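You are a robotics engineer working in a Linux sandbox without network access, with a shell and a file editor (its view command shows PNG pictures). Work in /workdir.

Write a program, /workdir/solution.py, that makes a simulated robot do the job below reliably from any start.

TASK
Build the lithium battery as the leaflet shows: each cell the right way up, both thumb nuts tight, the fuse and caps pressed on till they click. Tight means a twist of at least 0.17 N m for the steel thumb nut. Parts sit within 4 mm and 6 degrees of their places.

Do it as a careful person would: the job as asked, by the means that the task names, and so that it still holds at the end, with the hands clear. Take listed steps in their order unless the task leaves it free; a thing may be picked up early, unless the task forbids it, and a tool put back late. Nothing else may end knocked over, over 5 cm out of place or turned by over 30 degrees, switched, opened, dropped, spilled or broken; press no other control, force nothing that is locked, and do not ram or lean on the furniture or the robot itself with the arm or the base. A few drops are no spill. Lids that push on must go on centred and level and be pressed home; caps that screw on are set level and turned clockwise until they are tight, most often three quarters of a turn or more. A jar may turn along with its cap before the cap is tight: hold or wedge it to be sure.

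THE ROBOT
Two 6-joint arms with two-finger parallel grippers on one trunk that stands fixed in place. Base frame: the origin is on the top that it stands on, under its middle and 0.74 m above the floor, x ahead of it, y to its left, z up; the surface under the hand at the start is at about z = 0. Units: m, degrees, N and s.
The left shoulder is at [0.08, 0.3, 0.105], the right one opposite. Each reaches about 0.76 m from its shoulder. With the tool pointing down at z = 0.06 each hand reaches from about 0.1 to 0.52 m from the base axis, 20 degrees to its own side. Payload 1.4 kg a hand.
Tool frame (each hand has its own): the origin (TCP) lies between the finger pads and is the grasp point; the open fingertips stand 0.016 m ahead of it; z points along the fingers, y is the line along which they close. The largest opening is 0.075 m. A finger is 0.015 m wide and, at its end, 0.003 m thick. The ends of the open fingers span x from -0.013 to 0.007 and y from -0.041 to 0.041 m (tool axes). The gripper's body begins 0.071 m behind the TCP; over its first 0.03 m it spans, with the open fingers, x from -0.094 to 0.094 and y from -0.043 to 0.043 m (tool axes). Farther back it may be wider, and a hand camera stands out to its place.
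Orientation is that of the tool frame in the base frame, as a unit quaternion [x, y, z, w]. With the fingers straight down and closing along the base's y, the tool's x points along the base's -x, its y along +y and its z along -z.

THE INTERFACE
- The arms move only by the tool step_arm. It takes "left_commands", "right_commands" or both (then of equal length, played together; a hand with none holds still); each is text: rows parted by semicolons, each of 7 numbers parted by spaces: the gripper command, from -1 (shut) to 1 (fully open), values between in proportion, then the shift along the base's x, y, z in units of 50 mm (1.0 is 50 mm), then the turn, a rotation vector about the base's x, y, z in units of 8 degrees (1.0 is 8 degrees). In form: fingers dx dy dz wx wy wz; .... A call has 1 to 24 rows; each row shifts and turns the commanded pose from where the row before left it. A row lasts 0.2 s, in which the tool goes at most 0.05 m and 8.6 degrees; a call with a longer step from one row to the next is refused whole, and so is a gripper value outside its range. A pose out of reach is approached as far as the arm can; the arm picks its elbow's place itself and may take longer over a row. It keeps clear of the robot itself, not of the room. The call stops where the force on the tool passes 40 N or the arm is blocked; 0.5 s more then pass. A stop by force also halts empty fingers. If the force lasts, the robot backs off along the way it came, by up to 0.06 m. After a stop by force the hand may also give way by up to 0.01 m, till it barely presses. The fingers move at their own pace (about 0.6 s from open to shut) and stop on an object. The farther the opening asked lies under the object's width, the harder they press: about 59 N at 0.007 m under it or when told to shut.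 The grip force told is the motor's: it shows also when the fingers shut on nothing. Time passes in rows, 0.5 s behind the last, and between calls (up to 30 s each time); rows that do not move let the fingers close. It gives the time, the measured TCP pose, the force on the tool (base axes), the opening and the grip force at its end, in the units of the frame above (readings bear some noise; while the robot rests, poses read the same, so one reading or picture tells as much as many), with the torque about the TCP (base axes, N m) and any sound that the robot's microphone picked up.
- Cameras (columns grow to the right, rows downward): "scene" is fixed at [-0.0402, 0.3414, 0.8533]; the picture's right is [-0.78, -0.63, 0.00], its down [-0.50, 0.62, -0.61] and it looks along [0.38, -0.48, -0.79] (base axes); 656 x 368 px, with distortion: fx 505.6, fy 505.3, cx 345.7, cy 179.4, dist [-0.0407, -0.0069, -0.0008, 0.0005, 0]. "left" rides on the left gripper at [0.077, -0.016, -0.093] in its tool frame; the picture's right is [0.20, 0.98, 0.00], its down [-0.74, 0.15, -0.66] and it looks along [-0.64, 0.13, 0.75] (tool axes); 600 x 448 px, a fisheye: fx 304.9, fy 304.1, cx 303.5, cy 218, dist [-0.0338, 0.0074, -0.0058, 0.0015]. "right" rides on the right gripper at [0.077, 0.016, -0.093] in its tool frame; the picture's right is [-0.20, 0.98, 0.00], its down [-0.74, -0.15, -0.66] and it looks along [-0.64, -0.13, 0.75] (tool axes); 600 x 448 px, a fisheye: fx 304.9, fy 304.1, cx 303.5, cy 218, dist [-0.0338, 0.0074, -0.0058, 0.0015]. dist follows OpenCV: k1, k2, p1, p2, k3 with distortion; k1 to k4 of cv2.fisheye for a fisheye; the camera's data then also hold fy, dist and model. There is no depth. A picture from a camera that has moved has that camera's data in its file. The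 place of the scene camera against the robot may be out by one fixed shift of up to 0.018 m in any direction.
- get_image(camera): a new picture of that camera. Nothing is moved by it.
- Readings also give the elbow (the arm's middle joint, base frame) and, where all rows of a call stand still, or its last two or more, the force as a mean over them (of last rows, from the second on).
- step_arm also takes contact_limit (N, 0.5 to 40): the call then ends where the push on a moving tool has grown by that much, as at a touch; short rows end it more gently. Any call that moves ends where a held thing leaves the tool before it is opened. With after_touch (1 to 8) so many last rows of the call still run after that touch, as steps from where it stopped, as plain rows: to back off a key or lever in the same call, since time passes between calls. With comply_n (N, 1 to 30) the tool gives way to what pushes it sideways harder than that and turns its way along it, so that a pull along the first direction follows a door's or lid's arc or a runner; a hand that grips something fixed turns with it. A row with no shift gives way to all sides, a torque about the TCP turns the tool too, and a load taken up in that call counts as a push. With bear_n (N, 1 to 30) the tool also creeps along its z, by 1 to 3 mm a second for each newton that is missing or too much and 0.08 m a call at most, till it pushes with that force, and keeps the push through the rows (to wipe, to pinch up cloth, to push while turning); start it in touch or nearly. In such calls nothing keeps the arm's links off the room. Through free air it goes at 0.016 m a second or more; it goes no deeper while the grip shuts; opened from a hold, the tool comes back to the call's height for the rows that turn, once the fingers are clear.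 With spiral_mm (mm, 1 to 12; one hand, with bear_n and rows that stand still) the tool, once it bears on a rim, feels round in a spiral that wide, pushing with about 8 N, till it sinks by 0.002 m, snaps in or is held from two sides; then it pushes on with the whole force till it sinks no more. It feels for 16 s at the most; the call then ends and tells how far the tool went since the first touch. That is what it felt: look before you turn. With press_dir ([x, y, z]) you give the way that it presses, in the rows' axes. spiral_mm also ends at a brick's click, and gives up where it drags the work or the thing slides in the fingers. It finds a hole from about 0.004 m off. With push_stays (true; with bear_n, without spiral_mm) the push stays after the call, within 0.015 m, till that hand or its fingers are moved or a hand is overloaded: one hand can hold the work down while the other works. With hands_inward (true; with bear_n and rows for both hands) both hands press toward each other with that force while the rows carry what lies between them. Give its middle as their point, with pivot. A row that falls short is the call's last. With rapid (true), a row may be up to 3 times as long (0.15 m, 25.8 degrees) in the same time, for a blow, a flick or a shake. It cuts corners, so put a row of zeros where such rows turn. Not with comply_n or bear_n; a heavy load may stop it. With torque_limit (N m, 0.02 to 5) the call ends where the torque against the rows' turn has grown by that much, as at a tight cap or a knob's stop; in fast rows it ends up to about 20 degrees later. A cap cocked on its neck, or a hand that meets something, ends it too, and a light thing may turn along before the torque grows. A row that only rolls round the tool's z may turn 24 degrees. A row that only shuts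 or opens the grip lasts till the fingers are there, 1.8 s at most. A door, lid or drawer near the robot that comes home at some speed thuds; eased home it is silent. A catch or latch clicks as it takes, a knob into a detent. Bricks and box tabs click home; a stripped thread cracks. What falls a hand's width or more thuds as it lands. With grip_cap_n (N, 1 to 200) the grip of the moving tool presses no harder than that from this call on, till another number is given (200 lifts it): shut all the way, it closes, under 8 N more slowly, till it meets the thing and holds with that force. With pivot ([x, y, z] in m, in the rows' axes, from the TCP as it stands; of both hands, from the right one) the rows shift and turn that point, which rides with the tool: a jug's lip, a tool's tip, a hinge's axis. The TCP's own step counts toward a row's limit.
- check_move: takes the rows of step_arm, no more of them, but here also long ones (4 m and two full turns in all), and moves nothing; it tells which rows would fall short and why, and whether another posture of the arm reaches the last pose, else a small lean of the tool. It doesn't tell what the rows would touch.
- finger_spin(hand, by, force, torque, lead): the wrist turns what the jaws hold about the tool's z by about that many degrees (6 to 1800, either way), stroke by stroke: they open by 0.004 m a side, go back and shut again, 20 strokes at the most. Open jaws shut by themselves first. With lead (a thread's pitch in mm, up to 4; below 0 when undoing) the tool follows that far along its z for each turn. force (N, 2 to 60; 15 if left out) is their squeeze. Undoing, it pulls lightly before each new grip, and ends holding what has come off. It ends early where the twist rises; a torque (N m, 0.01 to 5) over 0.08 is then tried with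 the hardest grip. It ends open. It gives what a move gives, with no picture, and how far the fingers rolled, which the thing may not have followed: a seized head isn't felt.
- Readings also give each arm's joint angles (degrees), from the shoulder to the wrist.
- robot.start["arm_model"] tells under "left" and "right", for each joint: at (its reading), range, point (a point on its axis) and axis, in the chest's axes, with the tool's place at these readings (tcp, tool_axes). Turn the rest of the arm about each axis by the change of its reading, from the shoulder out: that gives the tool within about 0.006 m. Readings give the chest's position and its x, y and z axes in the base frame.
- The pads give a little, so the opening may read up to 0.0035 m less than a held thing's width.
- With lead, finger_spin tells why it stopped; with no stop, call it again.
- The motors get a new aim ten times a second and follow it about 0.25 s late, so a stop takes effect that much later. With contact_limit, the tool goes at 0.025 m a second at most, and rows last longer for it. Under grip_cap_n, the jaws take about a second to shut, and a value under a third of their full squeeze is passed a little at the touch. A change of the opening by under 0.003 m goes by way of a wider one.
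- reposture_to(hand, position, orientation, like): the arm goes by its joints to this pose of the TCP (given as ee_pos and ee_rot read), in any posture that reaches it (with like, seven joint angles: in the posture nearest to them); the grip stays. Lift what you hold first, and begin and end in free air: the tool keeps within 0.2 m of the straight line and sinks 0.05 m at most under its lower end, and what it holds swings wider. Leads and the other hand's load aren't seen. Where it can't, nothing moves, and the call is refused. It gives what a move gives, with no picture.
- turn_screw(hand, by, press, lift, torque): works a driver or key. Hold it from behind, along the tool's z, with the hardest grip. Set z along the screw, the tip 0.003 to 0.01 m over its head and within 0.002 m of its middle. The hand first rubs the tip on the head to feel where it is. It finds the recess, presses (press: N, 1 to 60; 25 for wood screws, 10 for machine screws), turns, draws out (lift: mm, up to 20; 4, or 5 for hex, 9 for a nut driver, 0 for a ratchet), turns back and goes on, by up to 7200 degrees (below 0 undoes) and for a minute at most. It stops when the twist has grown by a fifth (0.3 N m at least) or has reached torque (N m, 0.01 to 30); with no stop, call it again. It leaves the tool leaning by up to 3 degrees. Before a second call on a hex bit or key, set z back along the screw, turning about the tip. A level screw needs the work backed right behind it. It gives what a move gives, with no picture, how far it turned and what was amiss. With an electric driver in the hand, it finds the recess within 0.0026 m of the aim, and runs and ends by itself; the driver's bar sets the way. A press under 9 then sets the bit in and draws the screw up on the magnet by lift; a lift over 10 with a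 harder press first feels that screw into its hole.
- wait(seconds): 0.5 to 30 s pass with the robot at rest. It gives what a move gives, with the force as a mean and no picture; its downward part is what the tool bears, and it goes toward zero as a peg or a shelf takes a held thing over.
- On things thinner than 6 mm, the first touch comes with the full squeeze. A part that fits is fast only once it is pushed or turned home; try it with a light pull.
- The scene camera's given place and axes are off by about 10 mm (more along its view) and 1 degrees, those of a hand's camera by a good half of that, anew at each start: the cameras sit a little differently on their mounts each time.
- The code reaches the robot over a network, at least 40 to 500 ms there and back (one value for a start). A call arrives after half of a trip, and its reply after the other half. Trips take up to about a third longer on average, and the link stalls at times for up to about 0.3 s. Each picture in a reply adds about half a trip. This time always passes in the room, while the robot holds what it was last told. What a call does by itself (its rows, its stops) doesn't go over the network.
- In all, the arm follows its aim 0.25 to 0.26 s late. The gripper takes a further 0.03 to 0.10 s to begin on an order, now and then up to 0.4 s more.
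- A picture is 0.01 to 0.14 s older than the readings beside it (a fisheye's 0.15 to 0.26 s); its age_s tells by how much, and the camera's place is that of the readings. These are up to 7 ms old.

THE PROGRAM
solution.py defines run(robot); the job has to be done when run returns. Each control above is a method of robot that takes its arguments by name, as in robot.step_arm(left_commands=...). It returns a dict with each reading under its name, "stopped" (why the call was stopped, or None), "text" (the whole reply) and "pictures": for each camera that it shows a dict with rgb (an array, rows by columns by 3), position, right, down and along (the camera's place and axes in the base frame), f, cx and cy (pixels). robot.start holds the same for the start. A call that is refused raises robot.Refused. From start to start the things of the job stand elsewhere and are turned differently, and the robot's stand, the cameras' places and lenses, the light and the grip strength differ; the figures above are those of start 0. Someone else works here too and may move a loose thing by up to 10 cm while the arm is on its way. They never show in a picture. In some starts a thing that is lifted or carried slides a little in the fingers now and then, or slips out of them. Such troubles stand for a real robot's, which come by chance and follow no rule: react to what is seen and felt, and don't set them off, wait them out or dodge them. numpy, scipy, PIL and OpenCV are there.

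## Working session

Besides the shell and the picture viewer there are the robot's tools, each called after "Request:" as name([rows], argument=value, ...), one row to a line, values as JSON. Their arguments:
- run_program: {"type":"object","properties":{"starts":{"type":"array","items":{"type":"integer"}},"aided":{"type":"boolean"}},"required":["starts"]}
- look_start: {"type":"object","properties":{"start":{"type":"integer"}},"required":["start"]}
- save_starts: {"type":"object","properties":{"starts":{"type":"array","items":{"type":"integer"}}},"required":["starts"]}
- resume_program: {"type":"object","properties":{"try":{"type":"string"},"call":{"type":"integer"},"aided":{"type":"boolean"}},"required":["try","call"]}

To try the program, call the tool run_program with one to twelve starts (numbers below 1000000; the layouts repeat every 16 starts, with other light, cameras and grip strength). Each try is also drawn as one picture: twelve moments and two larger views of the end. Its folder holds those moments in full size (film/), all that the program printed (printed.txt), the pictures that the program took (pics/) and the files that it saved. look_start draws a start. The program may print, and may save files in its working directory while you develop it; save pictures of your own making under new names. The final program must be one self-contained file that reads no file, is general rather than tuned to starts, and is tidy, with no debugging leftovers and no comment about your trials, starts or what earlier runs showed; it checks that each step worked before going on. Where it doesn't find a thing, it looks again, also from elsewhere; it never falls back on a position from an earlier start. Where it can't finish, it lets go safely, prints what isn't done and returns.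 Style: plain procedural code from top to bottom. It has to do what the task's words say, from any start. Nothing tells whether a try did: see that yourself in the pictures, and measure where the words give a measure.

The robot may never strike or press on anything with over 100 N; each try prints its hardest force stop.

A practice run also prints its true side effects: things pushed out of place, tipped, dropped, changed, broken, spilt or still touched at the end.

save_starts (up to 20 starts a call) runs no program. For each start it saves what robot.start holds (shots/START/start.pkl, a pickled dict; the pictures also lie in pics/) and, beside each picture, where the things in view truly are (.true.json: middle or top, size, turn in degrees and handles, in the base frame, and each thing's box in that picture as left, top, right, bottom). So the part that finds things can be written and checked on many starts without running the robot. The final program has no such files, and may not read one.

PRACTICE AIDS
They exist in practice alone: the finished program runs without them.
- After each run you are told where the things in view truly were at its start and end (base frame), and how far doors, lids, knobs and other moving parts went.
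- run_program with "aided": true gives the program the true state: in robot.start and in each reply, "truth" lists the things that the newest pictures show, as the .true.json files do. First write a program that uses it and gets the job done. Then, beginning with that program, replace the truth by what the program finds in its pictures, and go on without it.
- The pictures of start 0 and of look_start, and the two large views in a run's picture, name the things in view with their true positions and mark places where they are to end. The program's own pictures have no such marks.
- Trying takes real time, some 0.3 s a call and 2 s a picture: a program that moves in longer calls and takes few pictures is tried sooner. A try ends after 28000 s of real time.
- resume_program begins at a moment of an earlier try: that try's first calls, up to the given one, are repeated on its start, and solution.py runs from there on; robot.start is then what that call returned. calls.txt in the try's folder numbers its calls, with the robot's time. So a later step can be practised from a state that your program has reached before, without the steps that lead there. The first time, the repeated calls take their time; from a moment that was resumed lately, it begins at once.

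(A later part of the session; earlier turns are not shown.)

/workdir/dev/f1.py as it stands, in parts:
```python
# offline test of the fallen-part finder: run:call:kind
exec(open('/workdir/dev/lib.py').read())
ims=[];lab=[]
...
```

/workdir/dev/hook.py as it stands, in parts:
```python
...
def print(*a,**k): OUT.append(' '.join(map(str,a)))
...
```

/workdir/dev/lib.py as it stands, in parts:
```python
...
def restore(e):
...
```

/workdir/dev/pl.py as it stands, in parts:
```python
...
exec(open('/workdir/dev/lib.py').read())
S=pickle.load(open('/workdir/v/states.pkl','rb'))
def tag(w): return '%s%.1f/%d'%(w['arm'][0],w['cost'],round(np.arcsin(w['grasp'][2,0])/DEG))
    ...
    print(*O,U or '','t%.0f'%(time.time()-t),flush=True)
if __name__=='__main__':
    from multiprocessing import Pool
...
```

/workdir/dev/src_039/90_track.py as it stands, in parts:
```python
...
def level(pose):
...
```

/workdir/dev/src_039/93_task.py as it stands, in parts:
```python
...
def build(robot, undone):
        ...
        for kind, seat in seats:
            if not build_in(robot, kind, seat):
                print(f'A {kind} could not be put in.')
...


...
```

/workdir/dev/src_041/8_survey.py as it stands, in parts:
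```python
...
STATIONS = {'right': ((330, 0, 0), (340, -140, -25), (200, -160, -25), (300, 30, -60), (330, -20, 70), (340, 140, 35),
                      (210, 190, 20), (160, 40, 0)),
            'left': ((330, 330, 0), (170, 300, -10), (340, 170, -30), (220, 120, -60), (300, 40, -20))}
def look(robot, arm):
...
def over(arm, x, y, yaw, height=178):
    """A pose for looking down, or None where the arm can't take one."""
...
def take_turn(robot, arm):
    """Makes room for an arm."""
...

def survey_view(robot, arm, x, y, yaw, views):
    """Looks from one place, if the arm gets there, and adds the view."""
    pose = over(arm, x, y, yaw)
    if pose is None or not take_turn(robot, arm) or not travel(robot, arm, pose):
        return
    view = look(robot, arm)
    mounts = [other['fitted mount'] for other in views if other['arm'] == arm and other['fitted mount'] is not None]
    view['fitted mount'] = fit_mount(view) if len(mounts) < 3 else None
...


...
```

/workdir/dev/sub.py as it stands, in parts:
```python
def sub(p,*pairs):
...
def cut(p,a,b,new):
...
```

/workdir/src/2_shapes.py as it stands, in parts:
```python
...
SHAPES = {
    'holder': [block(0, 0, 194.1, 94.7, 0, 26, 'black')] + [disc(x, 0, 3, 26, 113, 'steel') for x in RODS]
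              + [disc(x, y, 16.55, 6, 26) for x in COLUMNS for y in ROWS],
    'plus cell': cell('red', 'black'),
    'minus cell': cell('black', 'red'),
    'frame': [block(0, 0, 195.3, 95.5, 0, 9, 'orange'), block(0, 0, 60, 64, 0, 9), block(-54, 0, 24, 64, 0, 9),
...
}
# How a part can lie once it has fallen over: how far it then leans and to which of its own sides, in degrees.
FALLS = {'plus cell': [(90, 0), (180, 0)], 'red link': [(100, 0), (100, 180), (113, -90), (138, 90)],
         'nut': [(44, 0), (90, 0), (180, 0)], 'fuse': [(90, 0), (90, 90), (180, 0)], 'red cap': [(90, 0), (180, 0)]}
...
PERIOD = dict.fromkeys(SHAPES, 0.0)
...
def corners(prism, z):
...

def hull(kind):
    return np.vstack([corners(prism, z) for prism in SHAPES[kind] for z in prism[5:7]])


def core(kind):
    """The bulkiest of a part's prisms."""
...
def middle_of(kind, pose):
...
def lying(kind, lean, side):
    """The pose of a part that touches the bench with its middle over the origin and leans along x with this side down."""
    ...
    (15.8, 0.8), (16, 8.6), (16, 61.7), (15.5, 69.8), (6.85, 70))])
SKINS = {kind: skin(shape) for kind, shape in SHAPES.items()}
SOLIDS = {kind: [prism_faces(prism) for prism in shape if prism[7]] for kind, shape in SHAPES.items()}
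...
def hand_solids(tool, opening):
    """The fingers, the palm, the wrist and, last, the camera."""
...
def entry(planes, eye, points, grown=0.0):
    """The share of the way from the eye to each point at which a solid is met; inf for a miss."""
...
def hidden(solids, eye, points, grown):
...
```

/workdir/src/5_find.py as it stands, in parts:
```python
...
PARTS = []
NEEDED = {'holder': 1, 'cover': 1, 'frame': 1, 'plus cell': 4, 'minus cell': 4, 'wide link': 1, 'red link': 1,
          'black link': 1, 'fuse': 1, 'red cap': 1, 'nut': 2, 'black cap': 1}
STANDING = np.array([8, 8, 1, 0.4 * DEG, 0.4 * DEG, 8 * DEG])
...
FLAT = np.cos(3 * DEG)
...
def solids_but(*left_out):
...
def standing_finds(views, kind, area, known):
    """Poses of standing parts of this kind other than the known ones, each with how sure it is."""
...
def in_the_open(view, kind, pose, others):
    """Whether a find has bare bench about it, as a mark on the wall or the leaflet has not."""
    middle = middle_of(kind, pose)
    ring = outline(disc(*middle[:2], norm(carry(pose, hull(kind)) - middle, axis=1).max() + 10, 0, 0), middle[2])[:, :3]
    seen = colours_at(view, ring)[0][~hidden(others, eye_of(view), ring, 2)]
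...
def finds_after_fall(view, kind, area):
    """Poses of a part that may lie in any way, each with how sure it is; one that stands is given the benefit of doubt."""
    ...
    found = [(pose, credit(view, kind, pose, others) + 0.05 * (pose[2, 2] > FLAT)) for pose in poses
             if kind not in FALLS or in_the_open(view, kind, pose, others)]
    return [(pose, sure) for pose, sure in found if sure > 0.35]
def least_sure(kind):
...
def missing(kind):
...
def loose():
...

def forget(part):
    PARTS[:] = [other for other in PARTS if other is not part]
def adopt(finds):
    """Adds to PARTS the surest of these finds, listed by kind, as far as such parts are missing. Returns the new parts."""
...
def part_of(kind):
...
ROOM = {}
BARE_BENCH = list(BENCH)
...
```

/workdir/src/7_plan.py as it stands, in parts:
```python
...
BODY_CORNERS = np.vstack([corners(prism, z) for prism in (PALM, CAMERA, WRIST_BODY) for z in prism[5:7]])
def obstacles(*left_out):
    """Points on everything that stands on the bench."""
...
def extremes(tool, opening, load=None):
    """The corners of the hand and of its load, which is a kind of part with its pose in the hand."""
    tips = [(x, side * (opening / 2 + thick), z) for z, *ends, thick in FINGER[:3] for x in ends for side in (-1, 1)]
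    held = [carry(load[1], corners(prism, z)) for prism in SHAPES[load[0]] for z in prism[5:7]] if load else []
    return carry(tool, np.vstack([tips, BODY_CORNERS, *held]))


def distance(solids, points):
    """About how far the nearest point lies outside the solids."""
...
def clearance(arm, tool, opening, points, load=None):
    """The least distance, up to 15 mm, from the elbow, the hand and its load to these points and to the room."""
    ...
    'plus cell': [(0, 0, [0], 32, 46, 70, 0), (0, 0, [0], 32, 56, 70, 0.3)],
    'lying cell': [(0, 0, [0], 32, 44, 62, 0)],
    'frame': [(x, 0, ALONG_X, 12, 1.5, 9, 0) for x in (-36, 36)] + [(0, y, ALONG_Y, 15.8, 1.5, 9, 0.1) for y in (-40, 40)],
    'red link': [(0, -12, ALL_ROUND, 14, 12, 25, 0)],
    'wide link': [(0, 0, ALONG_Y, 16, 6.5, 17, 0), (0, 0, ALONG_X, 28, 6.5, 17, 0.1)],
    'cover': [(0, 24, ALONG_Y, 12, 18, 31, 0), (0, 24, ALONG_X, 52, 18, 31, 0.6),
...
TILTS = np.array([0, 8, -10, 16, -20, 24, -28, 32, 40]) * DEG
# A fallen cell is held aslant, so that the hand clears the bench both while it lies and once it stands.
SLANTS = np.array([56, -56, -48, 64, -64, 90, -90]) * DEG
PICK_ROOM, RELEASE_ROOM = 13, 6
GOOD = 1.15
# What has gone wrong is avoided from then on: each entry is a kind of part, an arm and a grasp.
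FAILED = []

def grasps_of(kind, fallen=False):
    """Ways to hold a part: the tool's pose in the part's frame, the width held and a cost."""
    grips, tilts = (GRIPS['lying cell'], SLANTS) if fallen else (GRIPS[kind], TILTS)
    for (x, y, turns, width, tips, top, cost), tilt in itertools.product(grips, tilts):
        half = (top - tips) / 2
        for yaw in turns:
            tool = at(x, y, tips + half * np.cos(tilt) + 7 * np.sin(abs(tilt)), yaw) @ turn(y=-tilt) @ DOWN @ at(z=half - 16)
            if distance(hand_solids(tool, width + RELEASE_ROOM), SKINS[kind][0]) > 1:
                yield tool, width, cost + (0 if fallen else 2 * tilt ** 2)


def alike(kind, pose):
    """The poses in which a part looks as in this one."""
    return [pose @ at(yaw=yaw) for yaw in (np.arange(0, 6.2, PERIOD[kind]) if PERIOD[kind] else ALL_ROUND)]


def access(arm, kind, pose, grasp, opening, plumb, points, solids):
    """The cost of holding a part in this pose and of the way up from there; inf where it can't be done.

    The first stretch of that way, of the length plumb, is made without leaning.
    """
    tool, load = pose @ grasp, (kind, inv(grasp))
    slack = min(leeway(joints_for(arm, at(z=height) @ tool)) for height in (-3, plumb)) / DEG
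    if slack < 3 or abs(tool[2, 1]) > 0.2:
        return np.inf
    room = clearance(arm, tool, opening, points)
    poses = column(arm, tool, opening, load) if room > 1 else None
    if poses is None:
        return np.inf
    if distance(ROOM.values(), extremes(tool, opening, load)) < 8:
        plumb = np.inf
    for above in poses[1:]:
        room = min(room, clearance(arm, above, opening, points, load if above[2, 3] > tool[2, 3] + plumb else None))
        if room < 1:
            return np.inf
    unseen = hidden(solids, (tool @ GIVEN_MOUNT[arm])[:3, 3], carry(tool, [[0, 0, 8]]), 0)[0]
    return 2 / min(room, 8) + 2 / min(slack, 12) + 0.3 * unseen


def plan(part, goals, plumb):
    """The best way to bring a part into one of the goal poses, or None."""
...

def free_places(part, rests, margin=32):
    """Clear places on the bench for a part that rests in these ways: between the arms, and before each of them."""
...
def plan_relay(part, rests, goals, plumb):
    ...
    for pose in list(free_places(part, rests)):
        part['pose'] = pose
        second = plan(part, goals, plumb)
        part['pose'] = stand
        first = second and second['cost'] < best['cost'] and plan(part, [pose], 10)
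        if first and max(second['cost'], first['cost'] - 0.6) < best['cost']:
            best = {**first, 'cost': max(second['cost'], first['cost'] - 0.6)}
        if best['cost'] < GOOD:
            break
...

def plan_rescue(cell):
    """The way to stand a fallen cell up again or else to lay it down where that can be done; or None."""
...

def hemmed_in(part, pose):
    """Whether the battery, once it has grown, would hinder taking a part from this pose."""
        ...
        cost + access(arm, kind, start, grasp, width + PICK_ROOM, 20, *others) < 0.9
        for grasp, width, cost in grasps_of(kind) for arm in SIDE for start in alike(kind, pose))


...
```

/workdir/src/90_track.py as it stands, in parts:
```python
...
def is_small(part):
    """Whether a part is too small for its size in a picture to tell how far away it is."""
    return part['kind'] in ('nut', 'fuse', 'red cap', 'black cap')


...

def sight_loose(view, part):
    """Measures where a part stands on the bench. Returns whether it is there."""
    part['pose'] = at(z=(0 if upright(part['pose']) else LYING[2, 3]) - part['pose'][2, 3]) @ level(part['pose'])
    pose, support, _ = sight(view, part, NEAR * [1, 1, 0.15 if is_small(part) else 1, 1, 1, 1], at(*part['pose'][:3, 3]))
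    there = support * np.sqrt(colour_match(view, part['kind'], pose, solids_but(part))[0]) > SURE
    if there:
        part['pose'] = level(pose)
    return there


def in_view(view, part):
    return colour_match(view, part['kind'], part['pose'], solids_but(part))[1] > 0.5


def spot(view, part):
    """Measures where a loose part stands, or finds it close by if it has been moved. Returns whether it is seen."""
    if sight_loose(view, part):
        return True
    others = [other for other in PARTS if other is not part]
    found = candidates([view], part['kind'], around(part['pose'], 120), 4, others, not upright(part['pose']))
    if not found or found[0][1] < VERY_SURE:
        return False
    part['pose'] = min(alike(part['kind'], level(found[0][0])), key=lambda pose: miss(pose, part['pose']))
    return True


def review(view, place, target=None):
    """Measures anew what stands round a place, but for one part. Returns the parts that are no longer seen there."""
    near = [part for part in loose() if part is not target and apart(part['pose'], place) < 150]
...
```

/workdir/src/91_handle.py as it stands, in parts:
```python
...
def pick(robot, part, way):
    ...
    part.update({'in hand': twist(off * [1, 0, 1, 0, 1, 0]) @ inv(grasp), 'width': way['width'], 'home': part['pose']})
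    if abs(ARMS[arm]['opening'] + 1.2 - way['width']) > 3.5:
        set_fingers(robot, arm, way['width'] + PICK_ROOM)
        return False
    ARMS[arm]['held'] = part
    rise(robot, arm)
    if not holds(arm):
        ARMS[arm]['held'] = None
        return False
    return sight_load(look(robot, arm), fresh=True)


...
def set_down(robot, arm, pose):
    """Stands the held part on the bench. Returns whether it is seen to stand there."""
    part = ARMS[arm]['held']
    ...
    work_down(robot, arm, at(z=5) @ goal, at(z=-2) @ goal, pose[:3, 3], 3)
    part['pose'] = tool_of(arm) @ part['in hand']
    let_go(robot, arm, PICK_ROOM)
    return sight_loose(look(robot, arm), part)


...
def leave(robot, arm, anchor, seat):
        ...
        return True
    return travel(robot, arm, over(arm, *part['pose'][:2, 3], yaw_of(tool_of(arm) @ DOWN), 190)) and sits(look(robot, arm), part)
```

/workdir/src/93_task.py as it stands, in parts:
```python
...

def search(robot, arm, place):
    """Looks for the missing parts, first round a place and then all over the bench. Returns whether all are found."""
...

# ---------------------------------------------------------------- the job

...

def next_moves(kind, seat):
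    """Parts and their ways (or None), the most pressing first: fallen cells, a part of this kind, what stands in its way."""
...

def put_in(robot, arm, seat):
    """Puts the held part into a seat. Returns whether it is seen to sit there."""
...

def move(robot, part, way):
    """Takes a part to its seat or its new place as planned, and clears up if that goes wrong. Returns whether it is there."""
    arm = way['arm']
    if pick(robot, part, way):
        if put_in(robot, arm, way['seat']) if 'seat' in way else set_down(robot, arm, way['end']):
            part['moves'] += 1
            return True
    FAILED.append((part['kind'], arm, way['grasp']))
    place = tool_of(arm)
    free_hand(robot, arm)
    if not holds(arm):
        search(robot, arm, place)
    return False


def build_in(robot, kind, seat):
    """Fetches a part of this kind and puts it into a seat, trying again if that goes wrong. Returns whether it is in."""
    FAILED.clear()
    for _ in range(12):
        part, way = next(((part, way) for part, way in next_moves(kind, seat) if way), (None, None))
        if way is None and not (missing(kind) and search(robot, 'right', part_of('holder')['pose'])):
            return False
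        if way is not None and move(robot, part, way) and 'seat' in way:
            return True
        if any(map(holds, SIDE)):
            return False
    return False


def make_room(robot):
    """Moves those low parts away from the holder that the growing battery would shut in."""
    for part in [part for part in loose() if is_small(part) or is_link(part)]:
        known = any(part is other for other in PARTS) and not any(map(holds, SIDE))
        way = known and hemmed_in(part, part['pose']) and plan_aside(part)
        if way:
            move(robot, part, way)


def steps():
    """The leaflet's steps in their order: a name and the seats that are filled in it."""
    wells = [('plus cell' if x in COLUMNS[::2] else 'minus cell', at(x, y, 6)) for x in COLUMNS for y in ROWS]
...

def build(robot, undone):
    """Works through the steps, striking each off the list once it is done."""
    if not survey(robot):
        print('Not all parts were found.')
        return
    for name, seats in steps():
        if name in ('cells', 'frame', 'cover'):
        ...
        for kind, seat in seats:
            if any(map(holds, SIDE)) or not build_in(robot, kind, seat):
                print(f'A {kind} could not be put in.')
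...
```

View /workdir/v/a.png

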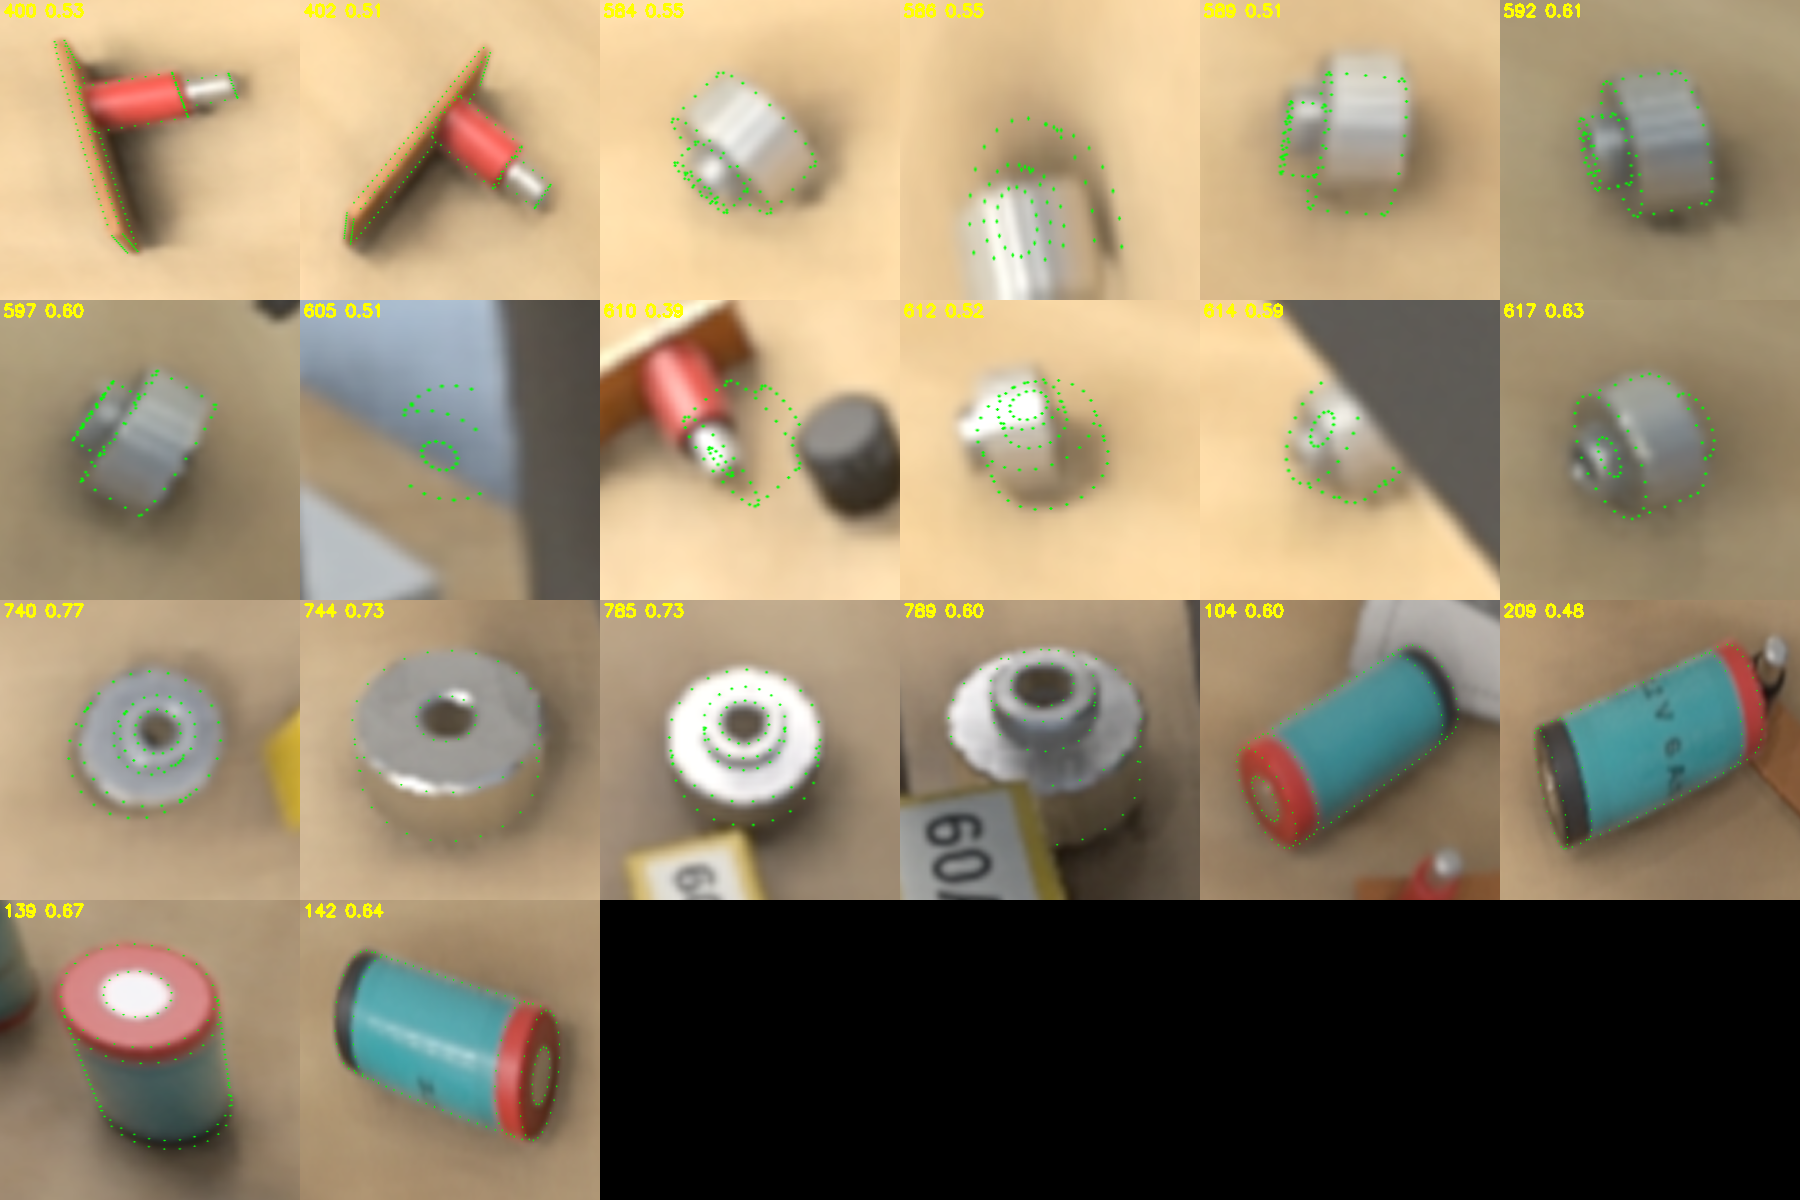

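```bash
cd /workdir; export OMP_NUM_THREADS=1; cat > /tmp/e8.py <<'EOF'
exec(open('/workdir/dev/sub.py').read())
sub('src/5_find.py',("             if kind not in FALLS or in_the_open(view, kind, pose, others)]","             if kind not in SMALL or in_the_open(view, kind, pose, others)]"))
sub('src/2_shapes.py',("# How a part can lie once","# Parts too small for their size in a picture to tell how far away they are.\nSMALL = ('nut', 'fuse', 'red cap', 'black cap')\n# How a part can lie once"))
sub('src/90_track.py',('''    """Whether a part is too small for its size in a picture to tell how far away it is."""
    return part['kind'] in ('nut', 'fuse', 'red cap', 'black cap')
''',"    return part['kind'] in SMALL\n"))
cut('src/90_track.py','def sight_loose(','def in_view(','''def sight_loose(view, part):
    """Measures where a part is on the bench, near where it is believed to be. Returns how sure that is."""
    if part['pose'][2, 2] > FLAT:
        part['pose'] = at(z=-part['pose'][2, 3]) @ level(part['pose'])
    middle = middle_of(part['kind'], part['pose'])
    ray = eye_of(view) - middle
    height_known = is_small(part) and ray[2] > 0.4 * norm(ray)
    pose, support, _ = sight(view, part, NEAR * [1, 1, 0.15 if height_known else 1, 1, 1, 1], at(*middle))
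    sure = support * np.sqrt(colour_match(view, part['kind'], pose, solids_but(part))[0])
    if sure > least_sure(part['kind']):
        part['pose'] = pose
    return sure


''')
cut('src/90_track.py','def spot(','def review(','''def spot(view, part):
    """Measures where a loose part is, or finds it close by if it has been moved. Returns whether it is seen."""
    kind, sure = part['kind'], sight_loose(view, part)
    seen = sure > least_sure(kind)
    if sure < 0.5 and upright(part['pose']):
        others = [other for other in PARTS if other is not part]
        finds = standing_finds([view], kind, around(part['pose'], 25 if seen else 120), others)
        found, surer = max(finds, key=lambda entry: entry[1], default=(None, 0))
        if surer > max(sure + 0.1, 0.4, least_sure(kind)):
            part['pose'], seen = min(alike(kind, level(found)), key=lambda pose: miss(pose, part['pose'])), True
    return seen


''')

# ---- planning
sub('src/7_plan.py',
("""    held = [carry(load[1], corners(prism, z)) for prism in SHAPES[load[0]] for z in prism[5:7]] if load else []
    return carry(tool, np.vstack([tips, BODY_CORNERS, *held]))
""","""    return carry(tool, np.vstack([tips, BODY_CORNERS] + ([carry(load[1], HULLS[load[0]])] if load else [])))
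"""),
("    'lying cell': [(0, 0, [0], 32, 44, 62, 0)],\n",""),
("    'red link': [(0, -12, ALL_ROUND, 14, 12, 25, 0)],\n","    'red link': [(0, -12, ALL_ROUND, 14, 12, 25, 0), (0, 0, ALONG_X, 22, -3, 5.4, 0.2)],\n"),
("""# A fallen cell is held aslant, so that the hand clears the bench both while it lies and once it stands.
SLANTS = np.array([56, -56, -48, 64, -64, 90, -90]) * DEG
""","""# A fallen part is held aslant, so that the hand clears the bench both before and after it is turned back.
SLANTS = np.arange(-180, 180, 5) * DEG
"""))
cut('src/7_plan.py','def grasps_of(','def free_places(','''def grasps_of(kind, fallen=False):
    """Ways to hold a part: the tool's pose in the part's frame, the width held and a cost."""
    for x, y, turns, width, tips, top, cost in GRIPS[kind]:
        half = (top - tips) / 2
        if fallen:
            holds = [(tips + half, slant, depth, 0.4 / depth) for slant in SLANTS for depth in (6, 2)]
        else:
            holds = [(tips + half * np.cos(tilt) + 7 * np.sin(abs(tilt)), tilt, half, 2 * tilt ** 2) for tilt in TILTS]
        for (height, tilt, depth, effort), yaw in itertools.product(holds, turns[::6] if fallen and len(turns) > 4 else turns):
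            tool = at(x, y, height, yaw) @ turn(y=-tilt) @ DOWN @ at(z=depth - 16)
            if distance(hand_solids(tool, width + RELEASE_ROOM), SKINS[kind][0]) > 1:
                yield tool, width, cost + effort


def alike(kind, *poses):
    """The poses in which a part looks as in one of these."""
    turns = [at(yaw=yaw) for yaw in (np.arange(0, 6.2, PERIOD[kind]) if PERIOD[kind] else ALL_ROUND)]
    return (np.reshape(poses, (-1, 1, 4, 4)) @ turns).reshape(-1, 4, 4)


def holdable(poses, grasp, width):
    """Those of a part's poses in which a hand that holds it so stays off the bench and closes about level."""
    lowest = (poses[:, 2, :3] @ extremes(grasp, width + PICK_ROOM).T).min(axis=1) + poses[:, 2, 3]
    return poses[(lowest > 0.7) & (np.abs(poses[:, 2, :3] @ grasp[:3, 1]) < 0.4)]


def access(arm, kind, pose, grasp, opening, plumb, points, solids):
    """The cost of holding a part in this pose and of the way up from there; inf where it can't be done.

    The first stretch of that way, of the length plumb, is made without leaning.
    """
    tool, load = pose @ grasp, (kind, inv(grasp))
    slack = min(leeway(joints_for(arm, at(z=height) @ tool)) for height in (-3, plumb)) / DEG
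    if slack < 3:
        return np.inf
    room = clearance(arm, tool, opening, points)
    poses = column(arm, tool, opening, load) if room > 1 else None
    if poses is None:
        return np.inf
    if distance(ROOM.values(), extremes(tool, opening, load)) < 8:
        plumb = np.inf
    for above in poses[1:]:
        room = min(room, clearance(arm, above, opening, points, load if above[2, 3] > tool[2, 3] + plumb else None))
        if room < 1:
            return np.inf
    unseen = hidden(solids, (tool @ GIVEN_MOUNT[arm])[:3, 3], carry(tool, [[0, 0, 8]]), 0)[0]
    return 2 / min(room, 8) + 2 / min(slack, 12) + 0.3 * unseen + 2 * abs(tool[2, 1])


def plan(part, goals, plumb):
    """The best way to bring a part into one of the goal poses, or None."""
    kind, others, best = part['kind'], (obstacles(part), solids_but(part)), {'cost': np.inf}
    stands, goals = alike(kind, part['pose']), alike(kind, *goals)
    grasps = sorted(grasps_of(kind, not upright(part['pose'])), key=lambda entry: entry[2])
    for (grasp, width, cost), arm in itertools.product(grasps, SIDE):
        if cost + 2 * LEAST_ACCESS > best['cost']:
            break
        starts, ends = holdable(stands, grasp, width), holdable(goals, grasp, width)
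        if not len(starts) or not len(ends):
            continue
        cost += 0.6 * sum(entry[:2] == (kind, arm) and np.allclose(entry[2], grasp) for entry in FAILED)
        picks = [access(arm, kind, pose, grasp, width + PICK_ROOM, 20, *others) for pose in starts]
        if cost + min(picks) + LEAST_ACCESS < best['cost']:
            places = [access(arm, kind, pose, grasp, width + RELEASE_ROOM, plumb, *others) for pose in ends]
            if cost + min(picks) + min(places) < best['cost']:
                best = {'cost': cost + min(picks) + min(places), 'arm': arm, 'grasp': grasp, 'width': width,
                        'start': starts[np.argmin(picks)], 'end': ends[np.argmin(places)]}
    return best if best['cost'] < np.inf else None


''')
sub('src/7_plan.py',("GOOD = 1.15\n","LEAST_ACCESS, GOOD = 0.415, 1.15\n"),
("""        for grasp, width, cost in grasps_of(kind) for arm in SIDE for start in alike(kind, pose))
""","""        for grasp, width, cost in grasps_of(kind) for arm in SIDE for start in holdable(alike(kind, pose), grasp, width))
"""))
cut('src/7_plan.py','def plan_rescue(','def hemmed_in(','''def plan_rescue(part):
    """The way to turn a fallen part back so far that it tips onto its foot, or from its head onto its side.

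    Where it lies wrongly for that, the way to lay it down better; else None.
    """
    kind, up = part['kind'], part['pose'][2, :3]
    lean, side = np.arccos(np.clip(up[2], -1, 1)), np.arctan2(-up[1], -up[0]) if up[2] > -0.95 else np.pi / 2
    spots = [spot @ at(yaw=yaw) for spot in list(free_places(part, [at()], 55)) or free_places(part, [at()]) for yaw in ALL_ROUND[::2]]
    for amount in (92, 80, 70):
        goals = [spot @ lying(kind, max(0, lean - amount * DEG), side) for spot in spots]
        way = plan(part, goals, 10)
        if way:
            return way
    return plan_relay(part, [at(yaw=yaw * DEG) @ lying(kind, lean, side) for yaw in (180, 120, -120)], goals, 10)


''')
sub('src/2_shapes.py',('''def hull(kind):
    return np.vstack([corners(prism, z) for prism in SHAPES[kind] for z in prism[5:7]])


''',''),("hull(kind)","HULLS[kind]"),
("SKINS = {kind","HULLS = {kind: np.vstack([corners(prism, z) for prism in shape for z in prism[5:7]]) for kind, shape in SHAPES.items()}\nSKINS = {kind"))
sub('src/5_find.py',("hull(kind)","HULLS[kind]"))

# ---- looking
sub('src/8_survey.py',('''def survey_view(robot, arm, x, y, yaw, views):
    """Looks from one place, if the arm gets there, and adds the view."""
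    pose = over(arm, x, y, yaw)
    if pose is None or not take_turn(robot, arm) or not travel(robot, arm, pose):
        return
    view = look(robot, arm)
''','''def look_from(robot, arm, pose):
    """The view from a pose, between open fingers; None if the arm doesn't get there with room to spare."""
    if pose is None or clearance(arm, pose, OPEN, obstacles()) < 8 or not take_turn(robot, arm):
        return None
    if clearance(arm, tool_of(arm), OPEN, obstacles()) < 8:
        rise(robot, arm)
    ARMS[arm]['told opening'] = OPEN
    return look(robot, arm) if travel(robot, arm, pose) else None


def survey_view(robot, arm, x, y, yaw, views):
    """Looks from one place, if the arm gets there, and adds the view."""
    view = look_from(robot, arm, over(arm, x, y, yaw))
    if view is None:
        return
'''))
sub('src/91_handle.py',
("""    if abs(ARMS[arm]['opening'] + 1.2 - way['width']) > 3.5:
        set_fingers(robot, arm, way['width'] + PICK_ROOM)
        return False
    ARMS[arm]['held'] = part
    rise(robot, arm)
    if not holds(arm):
        ARMS[arm]['held'] = None
        return False
    return sight_load(look(robot, arm), fresh=True)
""","""    if abs(ARMS[arm]['opening'] + 1.2 - way['width']) > 3.5:
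        set_fingers(robot, arm, way['width'] + PICK_ROOM)
        rise(robot, arm)
        forget(part)
        return False
    ARMS[arm]['held'] = part
    rise(robot, arm)
    return holds(arm) and sight_load(look(robot, arm), fresh=True)
"""),
('''    """Stands the held part on the bench. Returns whether it is seen to stand there."""''','''    """Sets the held part on the bench, and forgets it unless it is seen to stay as planned. Returns whether it is let go there."""'''),
("""    part['pose'] = tool_of(arm) @ part['in hand']
    let_go(robot, arm, PICK_ROOM)
    return sight_loose(look(robot, arm), part)
""","""    part['pose'] = pose
    let_go(robot, arm, PICK_ROOM)
    if not upright(part['home']) or not spot(look(robot, arm), part):
        rise(robot, arm)
        forget(part)
    return True
"""),
("""    return travel(robot, arm, over(arm, *part['pose'][:2, 3], yaw_of(tool_of(arm) @ DOWN), 190)) and sits(look(robot, arm), part)""",
"""    view = look_from(robot, arm, over(arm, *part['pose'][:2, 3], yaw_of(tool_of(arm) @ DOWN), 190))
    return view is not None and sits(view, part)"""))

cut('src/93_task.py','def search(','# ---------------------------------------------------------------- the job','''def look_closer(robot, part):
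    """Finds a part once more from close by, which tells better whether it is one and how it lies."""
    kind, (x, y, _) = part['kind'], middle_of(part['kind'], part['pose'])
    arms = sorted(SIDE, key=lambda arm: norm([x, y] - foot(arm)[:2]))
    for arm, height, yaw in itertools.product(arms, (75, 115), (0, -50, 50)):
        view = look_from(robot, arm, over(arm, x, y, yaw * DEG, height))
        if view is not None and in_view(view, part):
            forget(part)
            adopt({kind: finds_after_fall(view, kind, around(at(x, y), 20))})
            return


def search(robot, arm, place):
    """Looks for the missing parts, first round a place and then all over the bench. Returns whether all are found."""
    (x, y), middle = place[:2, 3], part_of('holder')['pose'][1, 3]
    stations = [(own, (x + dx, y + dy, yaw * DEG)) for own in sorted(SIDE, key=lambda own: own != arm)
                for dx, dy, yaw in ((20, 0, 0), (0, -60, -60), (0, 60, 60))]
    stations += [(own, (x, middle + y, yaw * DEG)) for own in STATIONS for x, y, yaw in STATIONS[own]]
    for own, station in stations:
        view = look_from(robot, own, over(own, *station))
        if view is None:
            continue
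        for part in review(view, place) if apart(view['tool'], place) < 100 else []:
            forget(part)
        for part in adopt({kind: finds_after_fall(view, kind, BARE_BENCH) for kind in NEEDED if missing(kind)}):
            if part['kind'] in FALLS:
                look_closer(robot, part)
        if not any(map(missing, NEEDED)):
            return True
    return False


def free_hand(robot, arm):
    """Sets what the hand still holds on the bench, or forgets where that is if it has lost it, and draws the hand up."""
    part = ARMS[arm]['held']
    if holds(arm):
        rise(robot, arm)
        grasp, others = inv(part['in hand']), (obstacles(part), solids_but(part))
        rests = [at(yaw=yaw) for yaw in np.arange(0, PERIOD[part['kind']] + 0.1, np.pi / 4)]
        places = sorted(holdable(alike(part['kind'], part['home'], *free_places(part, rests)), grasp, part['width']),
                        key=lambda pose: access(arm, part['kind'], pose, grasp, part['width'] + PICK_ROOM, 10, *others))
        for pose in (*places[:1], part['home'], *places[1:4]):
            if not holds(arm) or set_down(robot, arm, pose):
                break
    if ARMS[arm]['held'] is not None and not holds(arm):
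        ARMS[arm]['held'] = None
        forget(part)
    rise(robot, arm)


def came_out(robot, arm, part):
    """Whether a part that was put into its seat turns up on the bench."""
    lacking = missing(part['kind'])
    NEEDED[part['kind']] += 1
    search(robot, arm, part['pose'])
    turned_up = missing(part['kind']) <= lacking
    NEEDED[part['kind']] -= 1
    if turned_up:
        forget(part)
    return turned_up


''')
cut('src/93_task.py','def next_moves(','def put_in(','''def next_move(kind, seat):
    """The part to be moved next and its way: one that has fallen over, else one of this kind; or None twice."""
    for part in loose():
        way = not upright(part['pose']) and plan_rescue(part)
        if way:
            return part, way
    return choose(kind, seat)


def make_way(kind, seat):
    """A neighbour that hinders the next move, and the way to take it aside; or None twice."""
    wanted = [part['pose'] for part in loose() if part['kind'] == kind]
    near = [(min(apart(part['pose'], pose) for pose in wanted + [part_of(FITS[kind][0])['pose'] @ seat]), part)
            for part in loose() if wanted and upright(part['pose']) and part['moves'] < 2]
    everything, hindering = PARTS[:], []
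    for _, part in [entry for entry in sorted(near, key=lambda entry: entry[0]) if 0 < entry[0] < 200][:5]:
        forget(part)
        hindering.insert(0, part)
        if next_move(kind, seat)[1]:
            break
    else:
        hindering = []
    PARTS[:] = everything
    return next(((part, way) for part, way in zip(hindering, map(plan_aside, hindering)) if way), (None, None))


''')
cut('src/93_task.py','def move(','def steps(','''def move(robot, part, way):
    """Takes a part to its seat or its new place as planned, and clears up if need be. Returns whether it got there."""
    arm = way['arm']
    done = pick(robot, part, way) and (put_in(robot, arm, way['seat']) if 'seat' in way else set_down(robot, arm, way['end']))
    part['moves'] += done
    if not done:
        FAILED.append((part['kind'], arm, way['grasp']))
    if not done or not is_known(part):
        place = tool_of(arm) if ARMS[arm]['held'] else part['pose']
        free_hand(robot, arm)
        if not holds(arm):
            search(robot, arm, place)
    return done


def build_in(robot, kind, seat):
    """Fetches a part of this kind and puts it into a seat, trying again if that goes wrong. Returns whether it is in."""
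    FAILED.clear()
    for _ in range(16):
        part, way = next_move(kind, seat)
        if not way and missing(kind) and search(robot, 'right', part_of('holder')['pose']):
            continue
        if not way:
            part, way = make_way(kind, seat)
        if not way or any(map(holds, SIDE)):
            return False
        if move(robot, part, way) and 'seat' in way:
            return True
    return False


def make_room(robot):
    """Moves those low parts away from the holder that the growing battery would shut in."""
    for part in [part for part in loose() if (is_small(part) or is_link(part)) and upright(part['pose'])]:
        way = is_known(part) and not any(map(holds, SIDE)) and hemmed_in(part, part['pose']) and plan_aside(part)
        if way:
            move(robot, part, way)


''')
sub('src/93_task.py',("            if any(map(holds, SIDE)) or not build_in(robot, kind, seat):","            if not build_in(robot, kind, seat):"),
("""    build(robot, undone)
    finish(robot)
""","""    try:
        build(robot, undone)
    except robot.Refused as refusal:
        print('The robot refused a call:', refusal)
    finish(robot)
"""),
("""        part, way = next_move(kind, seat)
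        if not way and missing""","""        if any(map(holds, SIDE)):
            return False
        part, way = next_move(kind, seat)
        if not way and missing"""),("        if not way or any(map(holds, SIDE)):\n","        if not way:\n"))
sub('src/5_find.py',('def forget(part):','def is_known(part):\n    return any(other is part for other in PARTS)\n\n\ndef forget(part):'))
EOF
python3 /tmp/e8.py; cat > dev/f2.py <<'EOF'
# planning of rescues from the survey states: layout kind lean side yaw...
exec(open('/workdir/dev/lib.py').read())
S=pickle.load(open('/workdir/v/states.pkl','rb'))
def go(job):
    k,kind,lean,side,yaw=job
    restore({'state':S[k]})
    for a in ARMS.values(): a['held']=None
    order=['plus cell','minus cell','frame','wide link','red link','black link','cover','nut','fuse','red cap','black cap']
    gone=order[:order.index(kind)]*('cell' not in kind)
    PARTS[:]=[p for p in PARTS if p['kind'] not in gone]
    if 'cell' not in kind: PARTS.append({'kind':'battery','pose':part_of('holder')['pose'],'seat':at(),'moves':0})
    p=part_of(kind);p['pose']=at(*p['pose'][:2,3],0,yaw*DEG)@lying(kind,lean*DEG,side*DEG)
    t=time.time();w=plan_rescue(p)
    print('L%d'%k,kind,lean,side,'yaw',yaw,p['pose'][:2,3].round(),'->',w and '%s c%.2f lean %.0f tilt0 %.0f camz %.0f'%(w['arm'],w['cost'],np.arccos(np.clip(w['end'][2,2],-1,1))/DEG,np.arccos(-(w['start']@w['grasp'])[2,2])/DEG,(w['start']@w['grasp']@GIVEN_MOUNT['right'])[2,3]),'t%.0f'%(time.time()-t),flush=True)
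if __name__=='__main__':
    from multiprocessing import Pool
    rng=np.random.default_rng(int(sys.argv[1]));J=[]
    for kind in ('plus cell','red link','nut','fuse','red cap'):
        for lean,side in FALLS[kind]:
            for _ in range(int(sys.argv[2])): J.append((int(rng.integers(16)),kind,lean,side,int(rng.integers(-180,180))))
    Pool(2).map(go,J,1)
EOF
time python3 dev/f2.py 1 2
```

```text
L7 plus cell 90 0 yaw 4 [386.  11.] -> left c1.68 lean 20 tilt0 16 camz 118 t1
L0 plus cell 180 0 yaw -129 [444.  46.] -> right c1.37 lean 100 tilt0 45 camz 30 t2
L12 plus cell 90 0 yaw 162 [455. -30.] -> left c2.36 lean 20 tilt0 25 camz 84 t5
L13 plus cell 180 0 yaw 161 [494.  81.] -> left c0.97 lean 100 tilt0 35 camz 141 t2
L3 red link 100 0 yaw -68 [481.  51.] -> left c1.03 lean 100 tilt0 10 camz 97 t7
L13 red link 100 0 yaw -28 [458. -73.] -> None t12
L4 red link 100 180 yaw -33 [499. 221.] -> left c1.03 lean 100 tilt0 5 camz 108 t5
L4 red link 100 180 yaw 117 [534. 217.] -> None t11
L10 red link 113 -90 yaw 17 [385. 136.] -> left c1.58 lean 43 tilt0 18 camz 134 t2
L13 red link 138 90 yaw 91 [ 464. -108.] -> left c1.15 lean 46 tilt0 48 camz 33 t1
L1 red link 113 -90 yaw -171 [177.  28.] -> left c0.90 lean 113 tilt0 17 camz 151 t5
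L13 nut 44 0 yaw -62 [203. -18.] -> right c0.93 lean 0 tilt0 9 camz 102 t4
L13 red link 138 90 yaw 13 [446. -94.] -> None t14
L1 nut 90 0 yaw -71 [ 263. -157.] -> right c0.90 lean 90 tilt0 20 camz 135 t3
L1 nut 90 0 yaw -17 [ 255. -164.] -> right c0.90 lean 90 tilt0 20 camz 135 t3
L15 nut 180 0 yaw -132 [ 284. -215.] -> right c1.03 lean 100 tilt0 35 camz 139 t1
L6 nut 180 0 yaw -35 [269.  13.] -> right c1.03 lean 100 tilt0 35 camz 139 t1
L14 fuse 90 0 yaw -107 [ 235. -111.] -> right c0.97 lean 20 tilt0 40 camz 40 t2
L7 nut 44 0 yaw 103 [293. -94.] -> right c0.90 lean 0 tilt0 19 camz 135 t16
L0 fuse 90 90 yaw 90 [ 264. -142.] -> None t10
L8 fuse 90 0 yaw -86 [ 238. -179.] -> None t15
L7 fuse 180 0 yaw -6 [ 231. -240.] -> right c1.05 lean 110 tilt0 35 camz 50 t1
L1 fuse 180 0 yaw 173 [328. -72.] -> left c1.03 lean 110 tilt0 35 camz 50 t1
L11 red cap 90 0 yaw 166 [ 244. -177.] -> right c0.95 lean 10 tilt0 35 camz 140 t1
L1 red cap 90 0 yaw 80 [ 258. -213.] -> right c0.96 lean 10 tilt0 35 camz 140 t1
L4 red cap 180 0 yaw 14 [212. -97.] -> right c1.13 lean 100 tilt0 35 camz 139 t1
L0 fuse 90 90 yaw -80 [ 261. -113.] -> right c1.38 lean 90 tilt0 30 camz 140 t11
L14 red cap 180 0 yaw -81 [ 257. -166.] -> right c1.03 lean 100 tilt0 35 camz 139 t1
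real	1m9.352s
user	2m15.795s
sys	0m1.337s
```

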